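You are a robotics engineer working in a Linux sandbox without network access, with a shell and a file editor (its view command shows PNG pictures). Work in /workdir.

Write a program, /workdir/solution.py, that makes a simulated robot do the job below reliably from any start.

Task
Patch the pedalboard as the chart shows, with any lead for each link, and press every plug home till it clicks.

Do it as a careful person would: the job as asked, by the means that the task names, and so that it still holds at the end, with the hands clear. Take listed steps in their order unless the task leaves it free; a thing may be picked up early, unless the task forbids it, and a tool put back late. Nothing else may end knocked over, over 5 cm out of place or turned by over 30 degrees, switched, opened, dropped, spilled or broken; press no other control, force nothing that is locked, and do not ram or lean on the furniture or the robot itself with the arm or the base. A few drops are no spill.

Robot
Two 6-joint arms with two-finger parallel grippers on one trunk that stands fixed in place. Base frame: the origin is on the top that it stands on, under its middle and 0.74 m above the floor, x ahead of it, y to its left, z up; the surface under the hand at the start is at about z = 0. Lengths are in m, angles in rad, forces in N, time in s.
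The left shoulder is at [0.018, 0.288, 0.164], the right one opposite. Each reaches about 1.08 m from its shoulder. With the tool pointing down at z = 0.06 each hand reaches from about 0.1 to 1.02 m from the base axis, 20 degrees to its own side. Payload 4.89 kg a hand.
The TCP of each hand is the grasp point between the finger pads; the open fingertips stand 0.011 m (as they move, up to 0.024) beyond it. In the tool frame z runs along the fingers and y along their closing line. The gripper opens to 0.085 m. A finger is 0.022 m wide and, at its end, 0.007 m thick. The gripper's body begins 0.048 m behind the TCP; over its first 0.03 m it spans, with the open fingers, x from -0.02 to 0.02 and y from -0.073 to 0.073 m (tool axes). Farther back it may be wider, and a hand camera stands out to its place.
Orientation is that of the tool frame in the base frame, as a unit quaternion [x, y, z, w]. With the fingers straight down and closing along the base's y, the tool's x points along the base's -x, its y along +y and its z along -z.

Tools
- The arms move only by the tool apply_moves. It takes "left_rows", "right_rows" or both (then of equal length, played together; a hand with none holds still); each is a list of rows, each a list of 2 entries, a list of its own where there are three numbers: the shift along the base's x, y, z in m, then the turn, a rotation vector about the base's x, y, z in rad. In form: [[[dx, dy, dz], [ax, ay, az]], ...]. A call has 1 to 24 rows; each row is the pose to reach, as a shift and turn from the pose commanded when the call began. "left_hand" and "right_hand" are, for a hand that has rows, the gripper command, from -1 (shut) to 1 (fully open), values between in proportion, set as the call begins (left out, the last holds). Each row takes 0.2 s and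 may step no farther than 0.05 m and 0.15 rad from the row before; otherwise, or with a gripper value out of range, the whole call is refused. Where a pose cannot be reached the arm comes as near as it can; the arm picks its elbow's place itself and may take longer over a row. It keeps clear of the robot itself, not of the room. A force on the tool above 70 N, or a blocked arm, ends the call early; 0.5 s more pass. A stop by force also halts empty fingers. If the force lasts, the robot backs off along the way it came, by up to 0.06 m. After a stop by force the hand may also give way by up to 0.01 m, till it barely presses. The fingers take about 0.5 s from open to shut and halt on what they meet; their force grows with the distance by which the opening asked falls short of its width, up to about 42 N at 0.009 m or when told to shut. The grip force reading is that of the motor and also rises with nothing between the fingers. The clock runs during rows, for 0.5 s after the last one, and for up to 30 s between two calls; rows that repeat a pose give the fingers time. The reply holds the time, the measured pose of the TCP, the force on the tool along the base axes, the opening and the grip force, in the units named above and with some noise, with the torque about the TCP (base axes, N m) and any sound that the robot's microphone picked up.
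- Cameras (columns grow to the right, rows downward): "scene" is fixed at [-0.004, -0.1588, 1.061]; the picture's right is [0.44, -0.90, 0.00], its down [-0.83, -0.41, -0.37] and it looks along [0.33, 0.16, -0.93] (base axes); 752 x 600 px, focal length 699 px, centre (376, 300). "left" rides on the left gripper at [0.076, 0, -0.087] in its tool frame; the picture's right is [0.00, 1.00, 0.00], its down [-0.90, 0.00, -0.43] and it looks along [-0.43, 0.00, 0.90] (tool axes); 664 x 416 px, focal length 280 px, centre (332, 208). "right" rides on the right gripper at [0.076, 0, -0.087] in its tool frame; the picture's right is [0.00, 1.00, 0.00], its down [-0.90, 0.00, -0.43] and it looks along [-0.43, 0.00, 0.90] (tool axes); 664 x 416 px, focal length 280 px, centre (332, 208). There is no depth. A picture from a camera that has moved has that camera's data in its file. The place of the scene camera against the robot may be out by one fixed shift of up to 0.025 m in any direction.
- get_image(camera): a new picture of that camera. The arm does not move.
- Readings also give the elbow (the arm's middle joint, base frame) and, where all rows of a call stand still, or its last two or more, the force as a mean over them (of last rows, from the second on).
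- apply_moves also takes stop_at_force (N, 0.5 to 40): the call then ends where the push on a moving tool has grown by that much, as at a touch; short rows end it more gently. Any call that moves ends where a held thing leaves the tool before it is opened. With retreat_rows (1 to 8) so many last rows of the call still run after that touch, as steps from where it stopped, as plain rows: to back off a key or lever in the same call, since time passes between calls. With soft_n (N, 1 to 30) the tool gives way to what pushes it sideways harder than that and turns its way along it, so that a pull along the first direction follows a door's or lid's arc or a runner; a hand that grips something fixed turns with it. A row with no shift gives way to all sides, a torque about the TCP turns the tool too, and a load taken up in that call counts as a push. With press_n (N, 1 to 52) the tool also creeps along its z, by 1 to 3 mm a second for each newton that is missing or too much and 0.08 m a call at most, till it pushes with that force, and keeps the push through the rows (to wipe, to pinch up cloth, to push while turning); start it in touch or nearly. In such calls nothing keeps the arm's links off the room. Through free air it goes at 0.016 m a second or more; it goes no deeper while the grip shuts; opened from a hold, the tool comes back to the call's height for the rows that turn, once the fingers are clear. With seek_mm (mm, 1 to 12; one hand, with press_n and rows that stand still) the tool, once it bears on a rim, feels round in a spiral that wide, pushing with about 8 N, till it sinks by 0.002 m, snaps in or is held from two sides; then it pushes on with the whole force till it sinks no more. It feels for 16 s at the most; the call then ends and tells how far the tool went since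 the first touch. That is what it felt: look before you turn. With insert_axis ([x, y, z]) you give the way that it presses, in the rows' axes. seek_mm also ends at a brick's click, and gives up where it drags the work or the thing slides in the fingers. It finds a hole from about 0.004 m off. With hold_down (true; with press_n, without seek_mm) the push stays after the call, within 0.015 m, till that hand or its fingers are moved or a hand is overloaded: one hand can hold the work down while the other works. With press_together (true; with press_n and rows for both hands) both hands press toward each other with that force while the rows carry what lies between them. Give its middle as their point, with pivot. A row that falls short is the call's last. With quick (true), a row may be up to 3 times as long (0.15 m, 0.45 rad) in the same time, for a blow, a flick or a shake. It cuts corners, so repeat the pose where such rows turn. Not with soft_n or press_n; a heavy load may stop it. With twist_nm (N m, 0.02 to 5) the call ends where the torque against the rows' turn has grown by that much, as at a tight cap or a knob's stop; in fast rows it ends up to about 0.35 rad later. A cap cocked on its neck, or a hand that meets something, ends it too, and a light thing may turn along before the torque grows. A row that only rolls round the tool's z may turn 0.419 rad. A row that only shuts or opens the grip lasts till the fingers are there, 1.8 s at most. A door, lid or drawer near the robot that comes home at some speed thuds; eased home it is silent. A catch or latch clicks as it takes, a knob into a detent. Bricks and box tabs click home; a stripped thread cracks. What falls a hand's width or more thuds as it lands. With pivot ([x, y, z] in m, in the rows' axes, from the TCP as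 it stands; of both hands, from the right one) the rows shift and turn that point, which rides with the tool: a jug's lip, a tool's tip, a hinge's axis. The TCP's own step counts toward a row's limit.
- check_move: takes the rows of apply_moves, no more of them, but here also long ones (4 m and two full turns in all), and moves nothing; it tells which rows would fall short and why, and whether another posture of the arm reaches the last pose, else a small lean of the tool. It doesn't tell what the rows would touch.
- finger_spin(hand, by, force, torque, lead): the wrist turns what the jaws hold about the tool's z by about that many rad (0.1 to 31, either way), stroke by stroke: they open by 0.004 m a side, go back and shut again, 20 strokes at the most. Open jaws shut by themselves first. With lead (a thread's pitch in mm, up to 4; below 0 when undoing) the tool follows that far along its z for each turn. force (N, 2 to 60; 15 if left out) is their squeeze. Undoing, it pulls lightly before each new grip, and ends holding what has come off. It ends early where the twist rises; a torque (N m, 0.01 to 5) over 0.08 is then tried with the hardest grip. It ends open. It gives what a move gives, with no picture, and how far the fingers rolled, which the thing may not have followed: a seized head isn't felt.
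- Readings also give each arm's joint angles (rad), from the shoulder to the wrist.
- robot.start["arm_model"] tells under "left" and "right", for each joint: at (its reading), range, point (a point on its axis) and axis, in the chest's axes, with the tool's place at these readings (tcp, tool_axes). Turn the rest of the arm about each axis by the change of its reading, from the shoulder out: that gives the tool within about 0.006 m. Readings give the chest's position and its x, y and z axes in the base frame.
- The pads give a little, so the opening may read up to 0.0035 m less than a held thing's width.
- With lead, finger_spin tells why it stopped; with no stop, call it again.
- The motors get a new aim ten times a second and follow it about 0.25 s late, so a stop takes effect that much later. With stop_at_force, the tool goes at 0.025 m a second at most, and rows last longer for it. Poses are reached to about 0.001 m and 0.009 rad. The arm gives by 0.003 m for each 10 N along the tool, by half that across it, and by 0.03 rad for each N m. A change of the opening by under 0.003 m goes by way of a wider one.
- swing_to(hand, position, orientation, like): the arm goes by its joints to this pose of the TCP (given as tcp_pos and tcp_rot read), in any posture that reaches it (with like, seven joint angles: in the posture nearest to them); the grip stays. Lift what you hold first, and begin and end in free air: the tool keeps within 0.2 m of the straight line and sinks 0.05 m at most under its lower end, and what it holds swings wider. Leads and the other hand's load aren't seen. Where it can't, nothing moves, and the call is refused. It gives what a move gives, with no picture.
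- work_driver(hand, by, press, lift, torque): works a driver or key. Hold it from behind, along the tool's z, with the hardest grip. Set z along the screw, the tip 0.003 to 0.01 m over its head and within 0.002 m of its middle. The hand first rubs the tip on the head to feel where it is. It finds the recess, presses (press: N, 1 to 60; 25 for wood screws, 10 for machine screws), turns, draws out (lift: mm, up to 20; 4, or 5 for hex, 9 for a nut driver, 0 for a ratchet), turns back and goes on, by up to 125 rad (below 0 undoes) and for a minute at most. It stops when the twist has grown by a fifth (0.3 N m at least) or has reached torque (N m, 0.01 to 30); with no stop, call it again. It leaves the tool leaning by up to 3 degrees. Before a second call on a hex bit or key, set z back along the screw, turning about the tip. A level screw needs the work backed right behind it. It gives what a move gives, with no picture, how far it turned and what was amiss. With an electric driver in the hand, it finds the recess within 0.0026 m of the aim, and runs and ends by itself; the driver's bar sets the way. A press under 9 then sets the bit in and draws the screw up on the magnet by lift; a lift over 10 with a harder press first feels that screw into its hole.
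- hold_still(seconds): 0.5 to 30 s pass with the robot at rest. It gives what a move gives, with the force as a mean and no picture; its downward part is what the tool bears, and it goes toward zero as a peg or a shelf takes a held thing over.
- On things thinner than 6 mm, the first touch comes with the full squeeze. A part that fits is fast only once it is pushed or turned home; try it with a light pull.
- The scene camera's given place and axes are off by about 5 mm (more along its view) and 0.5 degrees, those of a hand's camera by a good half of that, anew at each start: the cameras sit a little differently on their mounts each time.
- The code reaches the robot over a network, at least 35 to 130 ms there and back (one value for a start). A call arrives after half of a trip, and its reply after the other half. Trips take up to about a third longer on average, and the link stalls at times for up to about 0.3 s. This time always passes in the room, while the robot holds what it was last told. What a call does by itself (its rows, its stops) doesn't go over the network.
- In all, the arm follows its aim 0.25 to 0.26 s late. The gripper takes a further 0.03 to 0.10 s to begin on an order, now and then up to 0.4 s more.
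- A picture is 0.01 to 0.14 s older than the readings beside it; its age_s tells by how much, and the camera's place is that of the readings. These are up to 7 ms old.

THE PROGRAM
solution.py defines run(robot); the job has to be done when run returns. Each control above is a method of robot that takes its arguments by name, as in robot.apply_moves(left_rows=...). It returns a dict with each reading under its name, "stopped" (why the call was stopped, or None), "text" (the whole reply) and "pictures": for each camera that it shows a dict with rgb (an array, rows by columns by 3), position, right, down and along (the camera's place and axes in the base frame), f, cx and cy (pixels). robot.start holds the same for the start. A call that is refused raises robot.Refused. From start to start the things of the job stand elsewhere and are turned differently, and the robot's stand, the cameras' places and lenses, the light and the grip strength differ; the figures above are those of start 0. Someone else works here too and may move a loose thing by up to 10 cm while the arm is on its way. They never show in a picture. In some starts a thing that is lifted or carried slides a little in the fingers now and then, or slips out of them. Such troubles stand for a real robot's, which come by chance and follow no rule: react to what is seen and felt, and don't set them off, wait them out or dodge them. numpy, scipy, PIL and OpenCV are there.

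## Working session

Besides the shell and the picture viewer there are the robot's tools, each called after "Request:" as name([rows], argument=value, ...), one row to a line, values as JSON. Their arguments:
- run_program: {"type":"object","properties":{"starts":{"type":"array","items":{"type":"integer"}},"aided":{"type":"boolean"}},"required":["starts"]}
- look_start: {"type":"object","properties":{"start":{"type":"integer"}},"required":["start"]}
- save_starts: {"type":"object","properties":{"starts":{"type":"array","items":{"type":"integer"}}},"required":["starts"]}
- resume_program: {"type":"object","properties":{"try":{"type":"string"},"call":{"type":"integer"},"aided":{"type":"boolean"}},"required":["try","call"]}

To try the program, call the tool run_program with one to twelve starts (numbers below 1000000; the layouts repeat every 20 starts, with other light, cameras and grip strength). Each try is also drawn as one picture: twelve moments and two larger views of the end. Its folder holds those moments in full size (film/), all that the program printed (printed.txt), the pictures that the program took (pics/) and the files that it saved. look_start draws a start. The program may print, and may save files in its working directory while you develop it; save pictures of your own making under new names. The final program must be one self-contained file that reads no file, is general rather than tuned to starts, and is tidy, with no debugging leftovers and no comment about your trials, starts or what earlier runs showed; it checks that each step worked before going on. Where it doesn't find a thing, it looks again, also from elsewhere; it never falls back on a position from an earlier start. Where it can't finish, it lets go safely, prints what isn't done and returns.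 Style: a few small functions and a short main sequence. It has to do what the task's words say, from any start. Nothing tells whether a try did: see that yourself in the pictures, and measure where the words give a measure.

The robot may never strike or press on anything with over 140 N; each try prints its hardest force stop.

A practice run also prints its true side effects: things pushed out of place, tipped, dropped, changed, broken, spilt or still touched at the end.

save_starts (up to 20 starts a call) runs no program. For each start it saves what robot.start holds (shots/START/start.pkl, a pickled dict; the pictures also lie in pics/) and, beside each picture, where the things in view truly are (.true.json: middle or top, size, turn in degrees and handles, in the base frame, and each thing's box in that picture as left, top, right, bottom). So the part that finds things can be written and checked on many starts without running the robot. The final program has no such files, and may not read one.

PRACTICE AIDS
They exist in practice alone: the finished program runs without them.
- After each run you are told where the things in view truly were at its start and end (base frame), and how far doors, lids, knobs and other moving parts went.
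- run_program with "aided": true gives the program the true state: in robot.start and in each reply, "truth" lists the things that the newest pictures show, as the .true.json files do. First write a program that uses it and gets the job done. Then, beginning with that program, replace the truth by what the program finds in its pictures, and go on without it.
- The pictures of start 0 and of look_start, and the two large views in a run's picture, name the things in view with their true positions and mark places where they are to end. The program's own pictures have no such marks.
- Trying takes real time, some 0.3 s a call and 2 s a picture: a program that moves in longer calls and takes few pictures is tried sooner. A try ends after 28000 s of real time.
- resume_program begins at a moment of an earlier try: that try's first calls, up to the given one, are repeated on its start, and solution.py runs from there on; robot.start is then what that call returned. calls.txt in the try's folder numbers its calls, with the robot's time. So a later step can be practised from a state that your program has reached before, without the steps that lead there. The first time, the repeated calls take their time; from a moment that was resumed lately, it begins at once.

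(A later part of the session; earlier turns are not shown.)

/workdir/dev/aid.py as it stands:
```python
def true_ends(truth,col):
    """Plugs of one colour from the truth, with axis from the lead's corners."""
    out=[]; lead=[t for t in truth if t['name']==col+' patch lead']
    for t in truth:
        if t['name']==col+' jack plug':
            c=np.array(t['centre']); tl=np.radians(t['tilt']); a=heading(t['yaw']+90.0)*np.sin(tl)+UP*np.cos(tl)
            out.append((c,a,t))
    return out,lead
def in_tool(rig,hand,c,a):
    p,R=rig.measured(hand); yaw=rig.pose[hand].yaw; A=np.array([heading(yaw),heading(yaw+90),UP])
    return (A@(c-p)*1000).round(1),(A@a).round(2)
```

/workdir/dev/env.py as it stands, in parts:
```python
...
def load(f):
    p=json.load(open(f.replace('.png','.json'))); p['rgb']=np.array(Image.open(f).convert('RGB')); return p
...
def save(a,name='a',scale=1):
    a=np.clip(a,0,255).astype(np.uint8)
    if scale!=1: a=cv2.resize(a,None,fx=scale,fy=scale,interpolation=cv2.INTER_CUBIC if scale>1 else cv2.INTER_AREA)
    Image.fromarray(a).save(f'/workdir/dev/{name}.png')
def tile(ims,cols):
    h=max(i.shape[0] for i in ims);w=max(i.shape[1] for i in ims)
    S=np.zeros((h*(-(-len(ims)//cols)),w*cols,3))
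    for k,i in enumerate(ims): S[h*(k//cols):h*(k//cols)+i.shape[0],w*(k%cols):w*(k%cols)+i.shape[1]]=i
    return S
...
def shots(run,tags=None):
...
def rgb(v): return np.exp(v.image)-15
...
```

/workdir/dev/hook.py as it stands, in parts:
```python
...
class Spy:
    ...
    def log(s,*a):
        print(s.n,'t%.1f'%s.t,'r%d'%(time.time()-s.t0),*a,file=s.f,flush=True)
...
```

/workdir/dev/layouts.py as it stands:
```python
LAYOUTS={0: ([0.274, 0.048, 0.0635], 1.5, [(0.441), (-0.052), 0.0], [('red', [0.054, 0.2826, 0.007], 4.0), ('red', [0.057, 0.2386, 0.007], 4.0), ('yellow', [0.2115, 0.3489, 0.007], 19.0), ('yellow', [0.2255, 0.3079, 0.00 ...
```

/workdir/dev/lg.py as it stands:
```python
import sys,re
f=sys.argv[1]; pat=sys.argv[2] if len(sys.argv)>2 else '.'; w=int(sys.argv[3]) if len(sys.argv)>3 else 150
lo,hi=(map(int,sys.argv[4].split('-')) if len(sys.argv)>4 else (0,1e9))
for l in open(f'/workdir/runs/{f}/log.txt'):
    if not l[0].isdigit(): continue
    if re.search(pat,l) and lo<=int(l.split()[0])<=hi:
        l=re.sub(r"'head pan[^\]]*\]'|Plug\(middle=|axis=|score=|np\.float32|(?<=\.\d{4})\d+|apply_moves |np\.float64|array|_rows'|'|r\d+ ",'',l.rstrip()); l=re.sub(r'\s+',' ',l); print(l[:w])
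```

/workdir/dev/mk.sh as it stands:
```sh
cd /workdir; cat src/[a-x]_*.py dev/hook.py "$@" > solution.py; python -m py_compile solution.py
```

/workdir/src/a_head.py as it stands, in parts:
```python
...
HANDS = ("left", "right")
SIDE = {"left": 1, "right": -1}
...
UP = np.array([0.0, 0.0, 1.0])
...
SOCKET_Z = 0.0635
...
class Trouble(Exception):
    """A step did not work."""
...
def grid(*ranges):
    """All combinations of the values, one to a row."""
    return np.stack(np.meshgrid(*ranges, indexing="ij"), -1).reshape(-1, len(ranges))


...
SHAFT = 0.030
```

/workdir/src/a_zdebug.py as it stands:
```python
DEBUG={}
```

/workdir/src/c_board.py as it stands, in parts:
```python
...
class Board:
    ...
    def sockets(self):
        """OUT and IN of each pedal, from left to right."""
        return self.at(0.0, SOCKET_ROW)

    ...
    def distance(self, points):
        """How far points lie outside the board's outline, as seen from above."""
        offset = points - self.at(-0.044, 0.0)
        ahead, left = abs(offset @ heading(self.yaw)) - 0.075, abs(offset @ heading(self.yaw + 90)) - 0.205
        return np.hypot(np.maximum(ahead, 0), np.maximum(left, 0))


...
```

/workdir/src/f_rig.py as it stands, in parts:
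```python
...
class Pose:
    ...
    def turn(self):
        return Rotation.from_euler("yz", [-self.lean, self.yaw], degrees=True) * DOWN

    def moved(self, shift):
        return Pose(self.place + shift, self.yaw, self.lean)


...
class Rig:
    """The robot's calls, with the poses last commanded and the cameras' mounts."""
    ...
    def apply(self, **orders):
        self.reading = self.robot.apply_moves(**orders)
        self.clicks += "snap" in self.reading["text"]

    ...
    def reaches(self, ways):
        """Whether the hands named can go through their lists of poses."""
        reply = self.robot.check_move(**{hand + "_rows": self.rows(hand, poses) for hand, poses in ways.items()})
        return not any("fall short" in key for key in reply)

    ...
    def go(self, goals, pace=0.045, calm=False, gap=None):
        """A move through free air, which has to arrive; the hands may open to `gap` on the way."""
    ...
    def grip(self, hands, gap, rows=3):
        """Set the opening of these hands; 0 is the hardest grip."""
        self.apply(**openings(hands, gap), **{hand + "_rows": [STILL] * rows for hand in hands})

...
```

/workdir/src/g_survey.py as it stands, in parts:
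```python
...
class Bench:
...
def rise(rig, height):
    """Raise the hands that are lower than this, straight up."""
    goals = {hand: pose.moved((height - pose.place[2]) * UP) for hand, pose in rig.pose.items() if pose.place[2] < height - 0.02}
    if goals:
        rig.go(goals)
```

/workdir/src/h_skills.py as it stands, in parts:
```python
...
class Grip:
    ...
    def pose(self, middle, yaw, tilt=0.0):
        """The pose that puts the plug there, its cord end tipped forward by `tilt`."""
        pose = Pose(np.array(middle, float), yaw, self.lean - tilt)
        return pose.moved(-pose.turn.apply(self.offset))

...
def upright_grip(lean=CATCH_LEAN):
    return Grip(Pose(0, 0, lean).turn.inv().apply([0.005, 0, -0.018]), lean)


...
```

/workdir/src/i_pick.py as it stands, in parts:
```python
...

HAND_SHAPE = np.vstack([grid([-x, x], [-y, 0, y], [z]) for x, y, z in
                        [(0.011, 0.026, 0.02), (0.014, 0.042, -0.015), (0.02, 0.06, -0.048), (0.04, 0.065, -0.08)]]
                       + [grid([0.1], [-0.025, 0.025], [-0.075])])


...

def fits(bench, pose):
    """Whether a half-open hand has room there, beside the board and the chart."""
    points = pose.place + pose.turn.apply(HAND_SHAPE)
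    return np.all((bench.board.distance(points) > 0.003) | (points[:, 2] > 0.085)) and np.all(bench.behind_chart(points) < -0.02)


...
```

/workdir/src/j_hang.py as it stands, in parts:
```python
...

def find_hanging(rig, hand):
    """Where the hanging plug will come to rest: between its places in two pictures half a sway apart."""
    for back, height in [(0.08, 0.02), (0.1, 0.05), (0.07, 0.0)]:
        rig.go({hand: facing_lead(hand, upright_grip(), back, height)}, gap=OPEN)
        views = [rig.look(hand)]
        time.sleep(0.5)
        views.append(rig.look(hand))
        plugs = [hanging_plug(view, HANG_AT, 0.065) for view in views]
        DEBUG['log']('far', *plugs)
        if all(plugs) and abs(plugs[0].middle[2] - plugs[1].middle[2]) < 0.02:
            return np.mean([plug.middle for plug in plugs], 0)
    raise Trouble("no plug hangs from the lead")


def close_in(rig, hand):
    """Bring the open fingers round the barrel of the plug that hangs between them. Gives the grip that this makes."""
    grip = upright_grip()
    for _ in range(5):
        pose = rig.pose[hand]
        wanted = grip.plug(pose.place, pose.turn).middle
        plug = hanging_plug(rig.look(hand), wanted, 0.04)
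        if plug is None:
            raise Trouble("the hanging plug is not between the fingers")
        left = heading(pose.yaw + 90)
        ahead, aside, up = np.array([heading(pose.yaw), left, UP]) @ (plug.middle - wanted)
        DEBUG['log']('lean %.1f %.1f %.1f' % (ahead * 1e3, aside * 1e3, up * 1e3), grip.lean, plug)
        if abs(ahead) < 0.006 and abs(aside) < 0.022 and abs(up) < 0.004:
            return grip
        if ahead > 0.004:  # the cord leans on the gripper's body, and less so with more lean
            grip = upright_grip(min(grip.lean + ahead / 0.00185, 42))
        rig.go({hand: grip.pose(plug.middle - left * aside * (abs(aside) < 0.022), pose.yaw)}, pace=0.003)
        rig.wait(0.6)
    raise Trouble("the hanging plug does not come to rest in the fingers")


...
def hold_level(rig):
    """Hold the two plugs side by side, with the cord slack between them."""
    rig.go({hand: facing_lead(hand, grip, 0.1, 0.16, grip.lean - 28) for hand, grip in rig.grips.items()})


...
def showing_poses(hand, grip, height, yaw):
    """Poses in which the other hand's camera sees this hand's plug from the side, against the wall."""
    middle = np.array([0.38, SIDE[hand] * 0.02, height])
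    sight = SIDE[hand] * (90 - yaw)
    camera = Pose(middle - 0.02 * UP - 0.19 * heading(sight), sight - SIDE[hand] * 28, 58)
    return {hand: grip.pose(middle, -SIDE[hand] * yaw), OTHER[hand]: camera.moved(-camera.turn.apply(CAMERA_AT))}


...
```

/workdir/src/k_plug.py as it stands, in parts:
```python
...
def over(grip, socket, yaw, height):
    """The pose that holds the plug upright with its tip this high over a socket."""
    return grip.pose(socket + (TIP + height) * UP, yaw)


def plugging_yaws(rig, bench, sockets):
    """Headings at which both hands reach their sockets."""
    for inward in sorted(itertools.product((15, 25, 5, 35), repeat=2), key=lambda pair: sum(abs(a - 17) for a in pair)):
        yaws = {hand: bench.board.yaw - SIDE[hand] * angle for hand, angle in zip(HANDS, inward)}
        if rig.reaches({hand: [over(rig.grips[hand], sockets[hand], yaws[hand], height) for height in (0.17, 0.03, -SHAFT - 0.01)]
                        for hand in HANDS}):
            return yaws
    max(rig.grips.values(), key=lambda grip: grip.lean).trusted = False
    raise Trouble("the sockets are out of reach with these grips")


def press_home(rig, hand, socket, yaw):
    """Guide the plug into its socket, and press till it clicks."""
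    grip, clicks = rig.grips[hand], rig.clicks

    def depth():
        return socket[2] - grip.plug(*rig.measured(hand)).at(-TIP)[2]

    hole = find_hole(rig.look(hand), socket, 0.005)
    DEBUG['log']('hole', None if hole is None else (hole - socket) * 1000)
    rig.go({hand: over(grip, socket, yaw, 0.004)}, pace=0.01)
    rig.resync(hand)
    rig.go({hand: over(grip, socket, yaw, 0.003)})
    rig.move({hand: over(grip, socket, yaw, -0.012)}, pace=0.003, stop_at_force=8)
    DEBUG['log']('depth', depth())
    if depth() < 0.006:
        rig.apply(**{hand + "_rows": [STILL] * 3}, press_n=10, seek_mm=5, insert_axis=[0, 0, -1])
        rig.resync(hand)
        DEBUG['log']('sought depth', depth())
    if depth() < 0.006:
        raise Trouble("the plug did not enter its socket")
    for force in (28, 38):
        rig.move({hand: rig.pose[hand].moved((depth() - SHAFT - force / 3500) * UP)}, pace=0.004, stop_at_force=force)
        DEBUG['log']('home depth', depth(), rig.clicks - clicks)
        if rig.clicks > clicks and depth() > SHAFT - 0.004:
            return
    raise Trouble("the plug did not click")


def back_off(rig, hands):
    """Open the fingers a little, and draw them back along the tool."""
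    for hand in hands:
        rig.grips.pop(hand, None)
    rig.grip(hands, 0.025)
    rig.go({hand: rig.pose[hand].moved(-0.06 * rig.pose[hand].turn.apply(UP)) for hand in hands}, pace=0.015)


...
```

View /workdir/runs/022_start45/film.png

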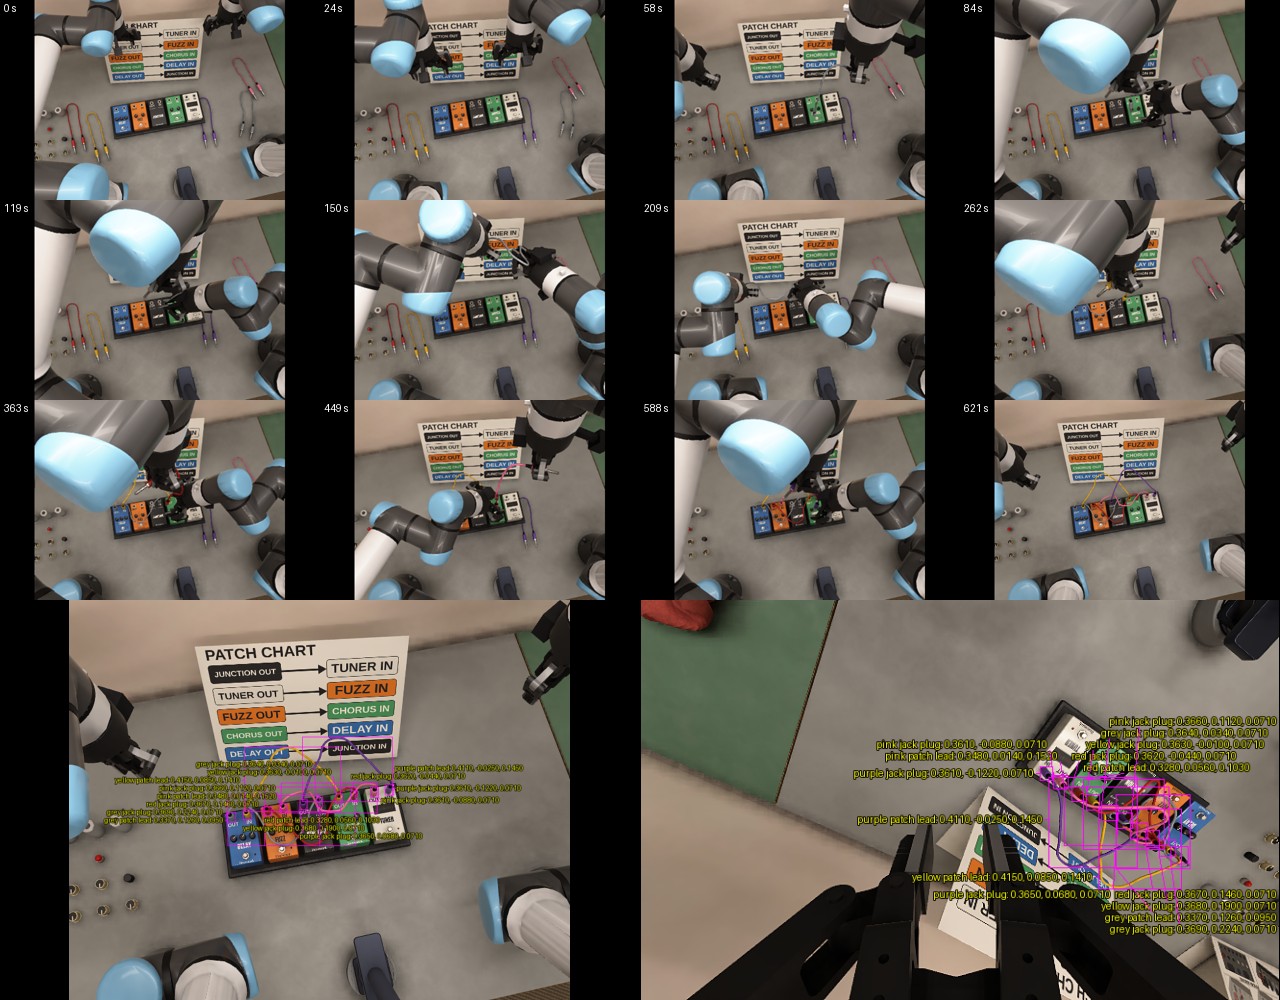

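```bash
cd /workdir && python - <<'E'
s=open('src/k_plug.py').read()
a=s.index('def plugging_yaws'); b=s.index('def press_home')
s=s[:a]+'''def drawn_back(pose):
    return pose.moved(-0.06 * pose.turn.apply(UP))


def plugging_yaws(rig, bench, sockets):
    """Headings at which both hands reach their sockets: a little inward, or outward where a hand's own base is near."""
    pairs = [pair for pair in itertools.product(range(-60, 76, 15), repeat=2) if 0 <= sum(pair) <= 60]
    for inward in sorted(pairs, key=lambda pair: np.linalg.norm(np.array(pair) - 16) + 0.3 * abs(sum(pair) - 32)):
        yaws = {hand: bench.board.yaw - SIDE[hand] * angle for hand, angle in zip(HANDS, inward)}
        ways = {}
        for hand in HANDS:
            high, low, home, past = [over(rig.grips[hand], sockets[hand], yaws[hand], height) for height in (0.17, 0.03, -SHAFT, -SHAFT - 0.015)]
            if fits(bench, home, 0.075):
                ways[hand] = [high, low, past, drawn_back(home), drawn_back(home).moved(0.22 * UP)]
        if len(ways) == 2 and rig.reaches(ways):
            return yaws
    max(rig.grips.values(), key=lambda grip: grip.lean).trusted = False
    raise Trouble("the sockets are out of reach with these grips")


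'''+s[b:]
s=s.replace('''rig.pose[hand].moved(-0.06 * rig.pose[hand].turn.apply(UP)) for hand in hands}''','''drawn_back(rig.pose[hand]) for hand in hands}''')
open('src/k_plug.py','w').write(s)
E
python - <<'E'
exec(open('/workdir/dev/env.py').read())
for L in (10,20,33,45,50,55):
    p=over(upright_grip(L),np.array([0,0,SOCKET_Z]),0,-SHAFT)
    pts=p.place+p.turn.apply(HAND_SHAPE)
    print(L,p.place,[tuple(pts[i][[0,2]].round(3)) for i in (3,9,15,21,24)])
E
python - <<'E'
import json
for c in ('scene','left'):
    j=json.load(open(f'/workdir/shots/0/pics/000_{c}.true.json'))
    for t in (j if isinstance(j,list) else j.get('things',j)):
        if 'plug' not in t['name'] and 'lead' not in t['name']: print({k:v for k,v in t.items() if k!='box'})
E
```

```text
10 [-0.005   0.      0.0975] [(np.float64(-0.012), np.float64(0.076)), (np.float64(-0.021), np.float64(0.11)), (np.float64(-0.033), np.float64(0.141)), (np.float64(-0.058), np.float64(0.169)), (np.float64(-0.117), np.float64(0.154))]
20 [-0.005   0.      0.0975] [(np.float64(-0.008), np.float64(0.075)), (np.float64(-0.023), np.float64(0.107)), (np.float64(-0.04), np.float64(0.136)), (np.float64(-0.07), np.float64(0.159)), (np.float64(-0.125), np.float64(0.134))]
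33 [-0.005   0.      0.0975] [(np.float64(-0.003), np.float64(0.075)), (np.float64(-0.025), np.float64(0.102)), (np.float64(-0.048), np.float64(0.127)), (np.float64(-0.082), np.float64(0.143)), (np.float64(-0.13), np.float64(0.106))]
45 [-0.005   0.      0.0975] [(np.float64(0.001), np.float64(0.076)), (np.float64(-0.026), np.float64(0.098)), (np.float64(-0.053), np.float64(0.117)), (np.float64(-0.09), np.float64(0.126)), (np.float64(-0.129), np.float64(0.08))]
50 [-0.005   0.      0.0975] [(np.float64(0.003), np.float64(0.076)), (np.float64(-0.025), np.float64(0.096)), (np.float64(-0.055), np.float64(0.113)), (np.float64(-0.092), np.float64(0.118)), (np.float64(-0.127), np.float64(0.069))]
55 [-0.005   0.      0.0975] [(np.float64(0.005), np.float64(0.077)), (np.float64(-0.025), np.float64(0.095)), (np.float64(-0.056), np.float64(0.109)), (np.float64(-0.093), np.float64(0.111)), (np.float64(-0.124), np.float64(0.059))]
{'name': 'patch chart', 'centre': [0.515, -0.052, 0.133], 'size': [0.42, 0.193, 0.265], 'yaw': -90.0, 'tilt': 0, 'foot_top_z': [0.0, 0.265]}
{'name': 'patch chart', 'centre': [0.515, -0.052, 0.133], 'size': [0.42, 0.193, 0.265], 'yaw': -90.0, 'tilt': 0, 'foot_top_z': [0.0, 0.265]}
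```

```bash
cd /workdir && python - <<'E'
exec(open('/workdir/dev/env.py').read())
P=shots('022_start45',['study','close_views','survey','<listcomp>'])
print([(p['n'],p['tag'][0]) for p in P][:20])
save(tile([rgb(P[i]['view']) for i in (8,10)],1),scale=1.5)
E
```

```text
[(3, 'survey'), (4, 'survey'), (6, 'survey'), (7, 'survey'), (9, 'survey'), (10, 'survey'), (12, 'close_views'), (13, 'close_views'), (15, 'close_views'), (16, 'close_views'), (18, 'close_views'), (19, 'close_views'), (21, 'close_views'), (22, 'close_views'), (24, 'close_views'), (25, 'close_views'), (28, 'survey'), (29, 'survey'), (31, 'survey'), (32, 'survey')]
```

View /workdir/dev/a.png

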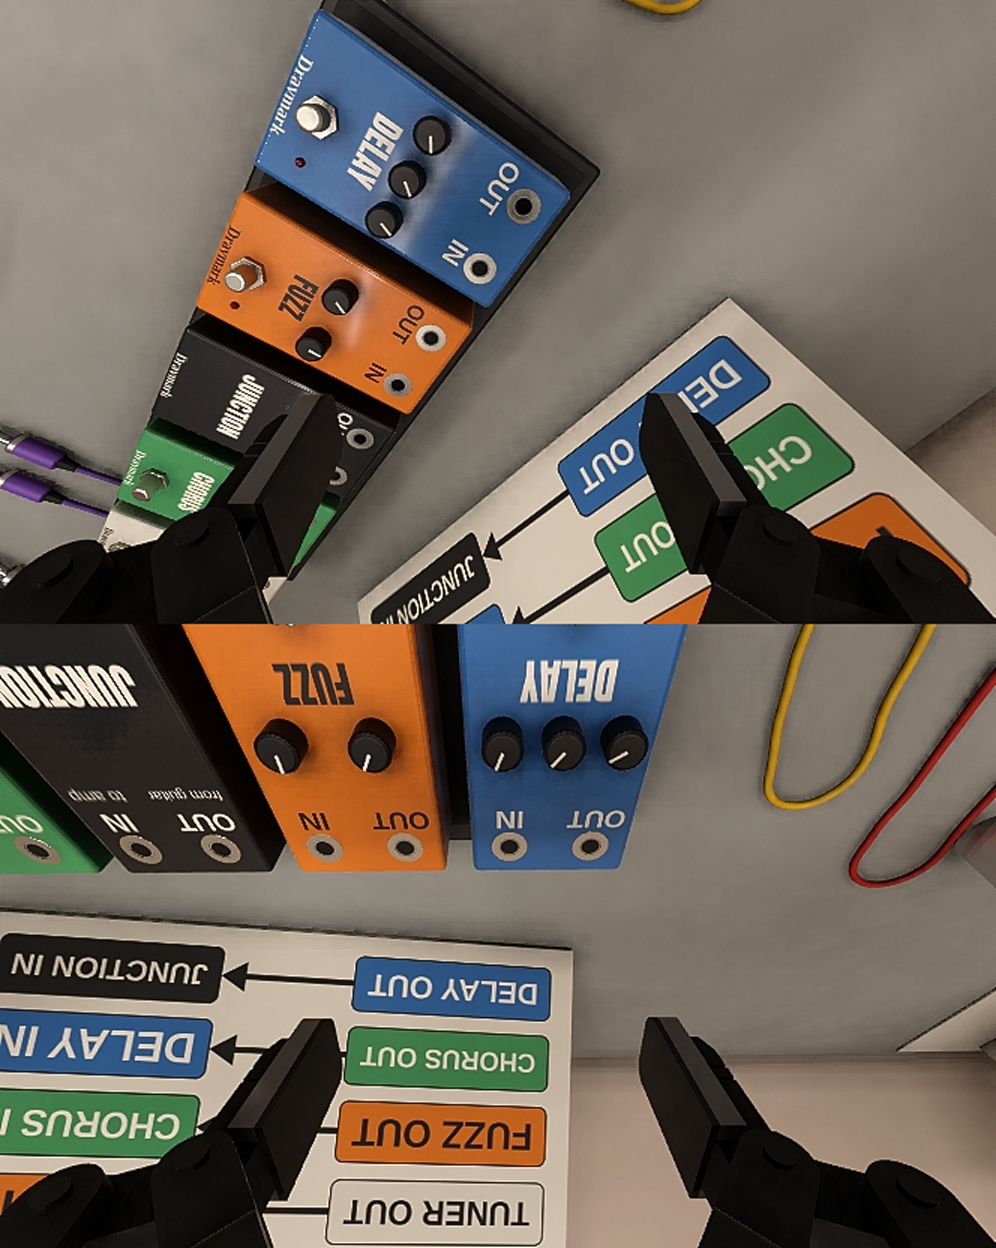

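```bash
cd /workdir && python - <<'E'
s=open('src/k_plug.py').read()
s=s.replace("if fits(bench, home, 0.075):","if fits(bench, home, CAMERA_SHAPE):")
open('src/k_plug.py','w').write(s)
s=open('src/i_pick.py').read()
s=s.replace('''HAND_SHAPE = np.vstack([grid([-x, x], [-y, 0, y], [z]) for x, y, z in
                        [(0.011, 0.026, 0.02), (0.014, 0.042, -0.015), (0.02, 0.06, -0.048), (0.04, 0.065, -0.08)]]
                       + [grid([0.1], [-0.025, 0.025], [-0.075])])
''','''CAMERA_SHAPE = grid([0.1], [-0.025, 0.025], [-0.075])
HAND_SHAPE = np.vstack([grid([-x, x], [-y, 0, y], [z]) for x, y, z in
                        [(0.011, 0.026, 0.02), (0.014, 0.042, -0.015), (0.02, 0.06, -0.048), (0.04, 0.065, -0.08)]] + [CAMERA_SHAPE])
''')
s=s.replace('''def fits(bench, pose):
    """Whether a half-open hand has room there, beside the board and the chart."""
    points = pose.place + pose.turn.apply(HAND_SHAPE)
    return np.all((bench.board.distance(points) > 0.003) | (points[:, 2] > 0.085))''','''def fits(bench, pose, shape=HAND_SHAPE):
    """Whether a half-open hand, or this part of it, has room there beside the board and the chart."""
    points = pose.place + pose.turn.apply(shape)
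    return np.all((bench.board.distance(points) > 0.003) | (points[:, 2] > 0.08))''')
open('src/i_pick.py','w').write(s)
E
cat > dev/e10.py <<'E'

def run(robot):
    robot=Spy(robot); rig=Rig(robot); log=robot.log; DEBUG['log']=log
    rise(rig,0.42); rig.grips={h:upright_grip() for h in HANDS}
    hold_level(rig)
    for hand in HANDS: rig.go(showing_poses(hand,rig.grips[hand],0.48,45))
    for s in (0,1,9,11,13,14,15,16,19,12):
        bm,by,ch,plugs=LAYOUTS[s]
        bench=Bench(Board(np.array(bm),by),np.array(ch),[])
        for leans in ((33,33),(42,42)):
            out=[]
            for link in [(0,5),(1,6),(2,7),(3,8),(4,9)]:
                rig.grips={h:upright_grip(l) for h,l in zip(HANDS,leans)}; n=robot.n
                try:
                    y=plugging_yaws(rig,bench,dict(zip(HANDS,bench.board.sockets[list(link)])))
                    out.append('%d/%d(%d)'%(y['left']-by,y['right']-by,robot.n-n))
                except Trouble: out.append('NONE(%d)'%(robot.n-n))
            print(s,leans,*out)
E
sh dev/mk.sh dev/layouts.py dev/e10.py
```

```text
(no output)
```

Request:
run_program(starts=[8])

```text
start 8: the program ran to its end; ended at 71 s after 671 calls; force stops 0; side effects: none; picture: runs/024_start8/film.png
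truly, at the start (base frame, m): red patch lead middle [0.504, 0.5, 0.003]; red jack plug middle [0.385, 0.471, 0.007], turned -63.0 degrees; red jack plug middle [0.405, 0.432, 0.007], turned -63.0 degrees; yellow patch lead middle [0.42, 0.329, 0.003]; yellow jack plug middle [0.308, 0.375, 0.007], turned -102.0 degrees; yellow jack plug middle [0.299, 0.332, 0.007], turned -102.0 degrees; purple patch lead middle [0.335, -0.13, 0.003]; purple jack plug middle [0.215, -0.112, 0.007], turned -90.0 degrees; purple jack plug middle [0.217, -0.156, 0.007], turned -88.0 degrees; grey patch lead middle [0.425, -0.255, 0.003]; grey jack plug middle [0.306, -0.235, 0.007], turned -89.0 degrees; grey jack plug middle [0.307, -0.279, 0.007], turned -89.0 degrees; pink patch lead middle [0.304, -0.365, 0.003]; pink jack plug middle [0.192, -0.318, 0.007], turned -102.0 degrees; pink jack plug middle [0.183, -0.361, 0.007], turned -102.0 degrees; patch chart middle [0.656, 0.173, 0.133], turned -94.0 degrees
truly, at the end (base frame, m): red patch lead middle [0.504, 0.5, 0.003]; red jack plug middle [0.385, 0.471, 0.007], turned -63.0 degrees; red jack plug middle [0.405, 0.432, 0.007], turned -63.0 degrees; yellow patch lead middle [0.42, 0.329, 0.003]; yellow jack plug middle [0.308, 0.375, 0.007], turned -102.0 degrees; yellow jack plug middle [0.299, 0.332, 0.007], turned -102.0 degrees; purple patch lead middle [0.335, -0.13, 0.003]; purple jack plug middle [0.215, -0.112, 0.007], turned -90.0 degrees; purple jack plug middle [0.217, -0.156, 0.007], turned -88.0 degrees; grey patch lead middle [0.425, -0.255, 0.003]; grey jack plug middle [0.306, -0.235, 0.007], turned -89.0 degrees; grey jack plug middle [0.307, -0.279, 0.007], turned -89.0 degrees; pink patch lead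 middle [0.304, -0.365, 0.003]; pink jack plug middle [0.192, -0.318, 0.007], turned -102.0 degrees; pink jack plug middle [0.183, -0.361, 0.007], turned -102.0 degrees; pedalboard middle [0.407, 0.077, 0.039], turned -97.0 degrees
0 (33, 33) 30/30(22) 15/30(14) -15/15(1) -15/15(1) -15/15(1)
0 (42, 42) 30/30(22) 15/30(14) 0/15(4) -15/15(1) -15/0(5)
1 (33, 33) 30/30(22) 15/30(14) 0/15(4) -15/15(1) -15/15(1)
1 (42, 42) 30/30(22) 30/30(22) 15/30(14) 0/15(4) -15/15(1)
9 (33, 33) 0/15(4) -15/15(1) -15/15(1) -15/0(5) -30/-15(15)
9 (42, 42) 15/30(14) 0/15(4) -15/15(1) -15/0(5) -30/-15(15)
11 (33, 33) -15/15(1) -15/15(1) -15/15(1) -15/0(5) -30/-15(15)
11 (42, 42) 0/15(4) -15/15(1) -15/0(5) -30/-15(15) -30/-30(23)
13 (33, 33) 15/30(14) 0/15(4) -15/15(1) -15/15(1) -15/15(1)
13 (42, 42) 15/30(14) 0/15(4) -15/15(1) -15/15(1) -15/0(5)
14 (33, 33) 30/30(22) 30/30(22) 15/30(14) 0/15(4) -15/15(1)
14 (42, 42) 45/45(32) 30/30(22) 15/30(14) 0/15(4) -15/15(1)
15 (33, 33) -15/15(1) -15/15(1) -15/15(1) -15/15(1) -15/15(1)
15 (42, 42) -30/15(3) -30/15(3) -15/15(1) -15/15(1) -15/15(1)
16 (33, 33) -15/15(1) -15/15(1) -15/15(1) -15/15(1) -15/15(1)
16 (42, 42) 0/15(4) -15/15(1) -15/15(1) -15/15(1) -15/0(5)
19 (33, 33) 15/30(14) 15/30(14) -15/15(1) -15/15(1) -15/15(1)
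19 (42, 42) 30/30(22) 15/30(14) 0/15(4) -15/15(1) -15/15(1)
12 (33, 33) 15/30(14) 0/15(4) -15/15(1) -15/15(1) -15/15(1)
12 (42, 42) 15/30(14) 15/30(14) 0/15(4) -15/15(1) -15/15(1)
```

```bash
cd /workdir && cat > dev/t18.py <<'E'
import re,glob,sys,numpy as np
exec(open('/workdir/dev/layouts.py').read())
T,F,H,HF=[],[],[],[]
for d in sorted(glob.glob('/workdir/runs/'+sys.argv[1])):
    s=int(d.split('start')[1]); pl=LAYOUTS[s%20][3]
    def true(x,y,a): return any(np.hypot(p[1][0]-x,p[1][1]-y)<0.02 and abs((a-p[2]+180)%360-180)<20 for p in pl)
    for l in open(d+'/log.txt'):
        if ' loose ' in l:
            for m in re.finditer(r'\[\s*(\S+)\s+(\S+?)\s*\] (-?\d+) (\S+)',l):
                x,y,a,sc=map(float,m.groups()); (T if true(x,y,a) else F).append((sc,s,x,y,a))
        if ' hover ' in l:
            ms=list(re.finditer(r'middle=array\(\[([^\]]*)\]\), axis=array\(\[([^\]]*)\]\), score=[a-z0-9.]*\(?(0\.\d+)',l))
            for m in ms[1:]:
                p=np.array(eval(m[1])); a=np.array(eval(m[2])); a=np.degrees(np.arctan2(a[1],a[0])); (H if true(p[0],p[1],a) else HF).append((round(float(m[3]),2),s,round(p[0],2),round(p[1],2),int(a)))
print(len(T),np.percentile([t[0] for t in T],[0,1,5,10,25,50])); print(sorted(T)[:12]); print(len(F),sorted(set(F))[::-1][:25])
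print(len(H),[tuple(map(float,h)) for h in sorted(H)[:10]]); print(len(HF),[tuple(map(float,h)) for h in sorted(HF)[::-1][:14]])
E
python dev/t18.py '02[02]_*'; python dev/lg.py 022_start51 'TROUBLE|loose|hover|stopped' 250 | head -20 | cut -c1-250
```

```text
298 [0.45   0.45   0.51   0.527  0.5825 0.7   ]
[(0.45, 40, 0.052, 0.282, 3.0), (0.45, 40, 0.104, -0.213, 3.0), (0.45, 41, 0.142, 0.282, -24.0), (0.45, 41, 0.142, 0.283, -25.0), (0.45, 41, 0.16, 0.323, -25.0), (0.46, 40, 0.103, -0.213, 4.0), (0.47, 41, 0.159, 0.323, -24.0), (0.48, 20, 0.103, -0.209, 2.0), (0.48, 40, 0.053, 0.282, 3.0), (0.48, 40, 0.056, 0.239, 3.0), (0.49, 40, 0.057, 0.238, 3.0), (0.5, 31, 0.146, 0.228, -1.0)]
64 [(0.77, 43, 0.322, -0.266, 71.0), (0.76, 43, 0.323, -0.267, 71.0), (0.74, 53, 0.293, -0.267, 61.0), (0.73, 49, 0.314, -0.351, -75.0), (0.73, 40, 0.297, -0.234, 61.0), (0.72, 40, 0.305, -0.302, 100.0), (0.71, 54, 0.317, -0.156, 67.0), (0.68, 54, 0.297, -0.207, -56.0), (0.6, 28, 0.527, 0.185, -121.0), (0.58, 45, 0.798, 0.221, -29.0), (0.56, 49, 0.211, -0.31, 155.0), (0.56, 45, 0.812, 0.222, -145.0), (0.55, 49, 0.576, 0.222, -62.0), (0.55, 49, 0.281, -0.316, -60.0), (0.54, 45, 0.809, 0.223, -146.0), (0.54, 45, 0.8, 0.221, -32.0), (0.54, 45, 0.286, 0.458, 36.0), (0.53, 28, 0.528, 0.184, -124.0), (0.52, 45, 0.8, 0.222, -32.0), (0.51, 22, 0.525, 0.088, 93.0), (0.5, 51, 0.524, 0.676, -114.0), (0.49, 51, 0.525, 0.675, -114.0), (0.48, 51, 0.525, 0.674, -114.0), (0.48, 51, 0.524, 0.676, -114.0), (0.48, 51, 0.524, 0.675, -114.0)]
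90 [(0.44, 31.0, 0.27, 0.35, 2.0), (0.45, 49.0, 0.12, -0.26, -1.0), (0.46, 41.0, 0.27, -0.27, 27.0), (0.46, 54.0, 0.09, -0.18, -16.0), (0.47, 43.0, 0.34, -0.3, -42.0), (0.48, 28.0, 0.32, 0.37, -14.0), (0.49, 43.0, 0.32, -0.34, -36.0), (0.49, 45.0, 0.27, 0.44, 8.0), (0.5, 31.0, 0.23, -0.33, 20.0), (0.5, 45.0, 0.28, 0.39, 5.0)]
13 [(0.61, 43.0, 0.33, -0.27, 67.0), (0.6, 40.0, 0.3, -0.23, 61.0), (0.59, 40.0, 0.3, -0.3, 101.0), (0.57, 49.0, 0.32, -0.35, -75.0), (0.56, 53.0, 0.29, -0.27, 61.0), (0.54, 54.0, 0.31, -0.16, 68.0), (0.53, 49.0, 0.28, -0.32, -59.0), (0.52, 54.0, 0.29, -0.21, -57.0), (0.5, 51.0, 0.64, 0.71, 21.0), (0.5, 51.0, 0.63, 0.71, 21.0), (0.45, 41.0, 0.32, -0.18, 43.0), (0.43, 31.0, 0.15, -0.3, -137.0), (0.42, 51.0, 0.61, 0.71, -32.0)]
35 t32.7 loose [0.271 0.313] 0 0.79 [ 0.117 -0.311] -15 0.62 [ 0.226 -0.328] 21 0.71 [ 0.241 -0.369] 22 0.70 [0.147 0.271] 0 0.60 [0.272 0.357] 0 0.60 [ 0.213 -0.467] -19 0.81 [ 0.196 -0.507] -20 0.80 [ 0.129 -0.268] -14 0.58 [0.524 0.676] -114 0.50 
41 t41.6 hover ([0.2713, 0.3135, 0.007 ]), ([0.9999, 0.0131, 0. ]), (0.7936)) [([0.2728, 0.3137, 0.007 ]), ([1., 0., 0.]), (0.5568))]
112 t126.6 loose [ 0.222 -0.326] 21 0.74 [ 0.241 -0.373] 19 0.65 [ 0.117 -0.311] -14 0.59 [ 0.213 -0.467] -19 0.80 [ 0.197 -0.507] -20 0.80 [0.146 0.271] 0 0.57 [ 0.128 -0.268] -15 0.59 [0.743 0.233] -140 0.45 [0.146 0.227] 0 0.62 [0.524 0.676] -114 
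118 t136.4 hover ([ 0.222 , -0.3257, 0.007 ]), ([0.9336, 0.3584, 0. ]), (0.7352)) [([ 0.2124, -0.4671, 0.007 ]), ([ 0.9382, -0.3461, 0. ]), (0.6238)), ([ 0.1274, -0.2721, 0.007 ]), ([ 0.9511, -0.309 , 0. ]), (0.5681)), ([ 0.2254, -0.3292, 0.007 ]), (
184 t223.5 loose [0.147 0.271] 0 0.59 [ 0.117 -0.311] -16 0.59 [ 0.212 -0.466] -21 0.79 [ 0.196 -0.506] -20 0.80 [ 0.129 -0.268] -14 0.58 [0.146 0.228] 0 0.63 [0.524 0.676] -114 0.48 [0.506 0.677] -111 0.42
192 t233.9 hover ([0.1465, 0.2713, 0.007 ]), ([1., 0., 0.]), (0.5938)) [([0.1463, 0.2748, 0.007 ]), ([0.9999, 0.0131, 0. ]), (0.6668)), ([0.147 , 0.2306, 0.007 ]), ([1., 0., 0.]), (0.6524))]
257 t312.5 press_home {right: 5, stop_at_force: 8} stopped in row 4 (right hand): the force on the tool changed by as much as was asked; the commanded pose now lies on the rows line, as far along as the tool got ["stopped in row 4 (right hand): the f
258 t316.1 press_home {right: 3, press_n: 10, seek_mm: 5, insert_axis: [0, 0, -1]} stopped in row 3 (right hand): it sank and bears again, or is held from two sides; the commanded pose is now the measured one [the right tool went since the first touc
259 t318.0 press_home {right: 5, stop_at_force: 28} stopped in row 5 (right hand): the force on the tool changed by as much as was asked; the commanded pose now lies on the rows line, as far along as the tool got [heard: snap, "stopped in row 5 (righ
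271 t334.3 loose [ 0.212 -0.467] -19 0.79 [ 0.117 -0.311] -14 0.59 [ 0.197 -0.507] -20 0.80 [ 0.129 -0.269] -14 0.57 [0.525 0.674] -114 0.48 [0.506 0.676] -111 0.41
278 t345.3 hover ([ 0.2124, -0.4673, 0.007 ]), ([ 0.9426, -0.3338, 0. ]), (0.7908)) [([ 0.2114, -0.4692, 0.007 ]), ([ 0.9336, -0.3584, 0. ]), (0.5618))]
336 t403.3 TROUBLE the sockets are out of reach with these grips
372 t448.9 press_home {right: 7, stop_at_force: 28} stopped in row 7 (right hand): the force on the tool changed by as much as was asked; the commanded pose now lies on the rows line, as far along as the tool got [heard: snap, "stopped in row 7 (righ
384 t460.9 loose [ 0.117 -0.31 ] -14 0.59 [ 0.129 -0.268] -14 0.58 [0.524 0.675] -114 0.48 [0.506 0.676] -111 0.44
398 t474.7 hover ([0.5244, 0.6754, 0.007 ]), ([-0.4187, -0.9081, 0. ]), (0.4833)) []
398 t474.7 TROUBLE the plug is not where it was seen, or not in reach
411 t487.6 loose [ 0.128 -0.268] -14 0.61 [ 0.117 -0.311] -15 0.59 [0.506 0.675] -110 0.40 [0.525 0.675] -114 0.49
424 t500.1 hover ([0.5058, 0.6755, 0.007 ]), ([-0.3461, -0.9382, 0. ]), (0.4017)) [([0.6149, 0.7119, 0.007 ]), ([ 0.8457, -0.5336, 0. ]), (0.4201))]
429 t505.7 approach {left: 7} stopped in row 7 (left hand): the arm was blocked (hand on something outside); the commanded pose is now the measured one [the left wrist leant on something, up to 51 N, hardest press of base, trunk or arm so far: 42 N, 
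429 t505.7 TROUBLE a move was stopped: stopped in row 7 (left hand): the arm was blocked (hand on something outside); the commanded pose is now the measured one
```

```bash
cd /workdir && python - <<'E'
exec(open('/workdir/dev/layouts.py').read())
import numpy as np
print(max(p[1][0]-ch[0] for bm,by,ch,pl in LAYOUTS.values() for p in pl), max(p[1][0] for bm,by,ch,pl in LAYOUTS.values() for p in pl))
E
for s in 40 41 43 53 54; do echo == $s; python dev/lg.py 022_start$s ' lean | far |TROUBLE' 200 | grep -v grips | grep -B3 -E 'hanging|hangs' | head -14 | cut -c1-150; done; for s in 40 41 43 49 53 54; do python dev/lg.py 022_start$s TROUBLE 60 | cut -d' ' -f3- | sort | uniq -c; done
```

```text
-0.07100000000000001 0.4551
== 40
255 t306.8 lean 5.9 5.7 -3.1 33 ([0.2692, 0.0419, 0.2929]), ([ 0.0416, -0.3992, 0.9159]), (0.6448))
261 t315.2 TROUBLE a plug sits badly in the fingers
268 t323.6 far ([ 0.2351, -0.0672, 0.2932]), ([-0.3639, 0.4291, 0.8267]), (0.5057)) ([ 0.2522, -0.0577, 0.295 ]), ([-0.3351, 0.5193, 0.7861]), (0.4808
272 t330.8 TROUBLE the hanging plug is not between the fingers
279 t339.7 far ([ 0.2459, -0.0657, 0.2928]), ([-0.3595, 0.4769, 0.8021]), (0.4735)) ([ 0.2453, -0.0655, 0.2936]), ([-0.3595, 0.5219, 0.7735]), (0.4587
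283 t347.1 TROUBLE the hanging plug is not between the fingers
290 t355.9 far None None
293 t358.9 far None None
296 t362.5 far ([ 0.2446, -0.0595, 0.2965]), ([-0.354 , 0.4756, 0.8053]), (0.5375)) ([ 0.2436, -0.0546, 0.2978]), ([-0.3486, 0.5302, 0.7729]), (0.5433
300 t369.4 TROUBLE the hanging plug is not between the fingers
== 41
== 43
== 53
262 t324.6 TROUBLE a plug sits badly in the fingers
269 t333.1 far ([ 0.2627, -0.0361, 0.2959]), ([0.1004, 0.5863, 0.8039]), (0.5928)) ([ 0.2628, -0.0348, 0.2959]), ([0.1433, 0.5544, 0.8198]), (0.5844))
273 t339.7 lean 9.9 1.5 6.4 33 ([ 0.2711, -0.0528, 0.2972]), ([0.0879, 0.6296, 0.7719]), (0.5846))
276 t342.8 TROUBLE the hanging plug is not between the fingers
--
303 t378.5 far None ([ 0.2552, -0.0468, 0.2961]), ([0.0914, 0.5252, 0.8461]), (0.5906))
306 t381.8 far ([ 0.2538, -0.0451, 0.2963]), ([0.0551, 0.6079, 0.7921]), (0.4627)) ([ 0.2543, -0.0472, 0.2959]), ([0.0543, 0.6077, 0.7923]), (0.4545))
310 t388.8 lean 13.6 1.8 1.3 33 ([ 0.2661, -0.0696, 0.2961]), ([0.0463, 0.6246, 0.7796]), (0.5196))
313 t392.2 TROUBLE the hanging plug is not between the fingers
== 54
115 t119.2 lean 7.9 1.7 -1.3 42 ([ 0.2759, -0.0568, 0.2867]), ([0.2751, 0.3147, 0.9084]), (0.6582))
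118 t122.2 lean 9.5 1.4 -1.7 42 ([ 0.2794, -0.0657, 0.285 ]), ([0.3111, 0.2703, 0.9111]), (0.6469))
121 t125.3 lean 10.0 0.3 -1.6 42 ([ 0.2822, -0.0754, 0.2834]), ([0.3244, 0.2473, 0.913 ]), (0.6569))
123 t128.4 TROUBLE the hanging plug does not come to rest in the fingers
--
193 t206.0 lean 0.1 6.3 1.7 42 ([0.2742, 0.048 , 0.2841]), ([ 0.233 , -0.5127, 0.8264]), (0.6652))
199 t215.2 TROUBLE a plug sits badly in the fingers
206 t223.8 far ([ 0.2806, -0.0229, 0.2801]), ([0.3454, 0.2583, 0.9022]), (0.5900)) ([ 0.2623, -0.0394, 0.2826]), ([0.2804, 0.4898, 0.8255]), (0.5854))
210 t230.3 TROUBLE the hanging plug is not between the fingers
--
250 t295.2 far ([ 0.2381, -0.014 , 0.2946]), ([0.2085, 0.4962, 0.8428]), (0.6027)) ([ 0.238 , -0.0141, 0.2947]), ([0.2086, 0.4961, 0.8428]), (0.6080))
254 t302.0 lean 1.5 0.6 -0.6 33 ([ 0.243 , -0.0244, 0.294 ]), ([0.2804, 0.4846, 0.8286]), (0.6561))
261 t311.2 far ([0.2559, 0.0283, 0.2961]), ([ 0.011 , -0.4651, 0.8852]), (0.6490)) ([0.255 , 0.0237, 0.2974]), ([ 0.001 , -0.4826, 0.8758]), (0.6438))
265 t318.2 TROUBLE the hanging plug is not between the fingers
      6 TROUBLE a plug sits badly in the fingers
      3 TROUBLE the hanging plug is not between the finge
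      1 TROUBLE the sockets are out of reach with these gr
      5 TROUBLE a plug sits badly in the fingers
      4 TROUBLE the sockets are out of reach with these g
      1 TROUBLE the sockets are out of reach with these gri
      1 TROUBLE a plug sits badly in the fingers
      1 TROUBLE the fingers missed the plug
      7 TROUBLE the sockets are out of reach with these g
      1 TROUBLE the sockets are out of reach with these gri
      2 TROUBLE a plug sits badly in the fingers
      3 TROUBLE the hanging plug is not between the finge
      2 TROUBLE the plug is not where it was seen, or not
      3 TROUBLE the sockets are out of reach with these g
      1 TROUBLE the sockets are out of reach with these gr
      7 TROUBLE a plug sits badly in the fingers
      2 TROUBLE the hanging plug is not between the finge
      1 TROUBLE the sockets are out of reach with these gr
      3 TROUBLE a plug sits badly in the fingers
      1 TROUBLE the hanging plug does not come to rest in
      4 TROUBLE the hanging plug is not between the finge
      1 TROUBLE the sockets are out of reach with these g
      1 TROUBLE the sockets are out of reach with these gri
```

```bash
cd /workdir && cat > dev/t19.py <<'E'
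exec(open('/workdir/dev/env.py').read())
ims=[]
for run,ns in [('022_start40',(267,271,289,292,299)),('022_start53',(272,275,312)),('022_start54',(209,264))]:
    for p in shots(run,['find_hanging','close_in']):
        if any(0<=p['n']-n<=1 for n in ns) and len(ims)<12 and (p['tag'][0]=='close_in' or p['n'] in (289,292)):
            im=rgb(p['view'])[:, 132:532].copy(); cv2.putText(im,'%s %d'%(run[-2:],p['n']),(5,20),0,0.6,(255,255,0),2); ims.append(im)
save(tile(ims,4))
E
python dev/t19.py
```

```text
(no output)
```

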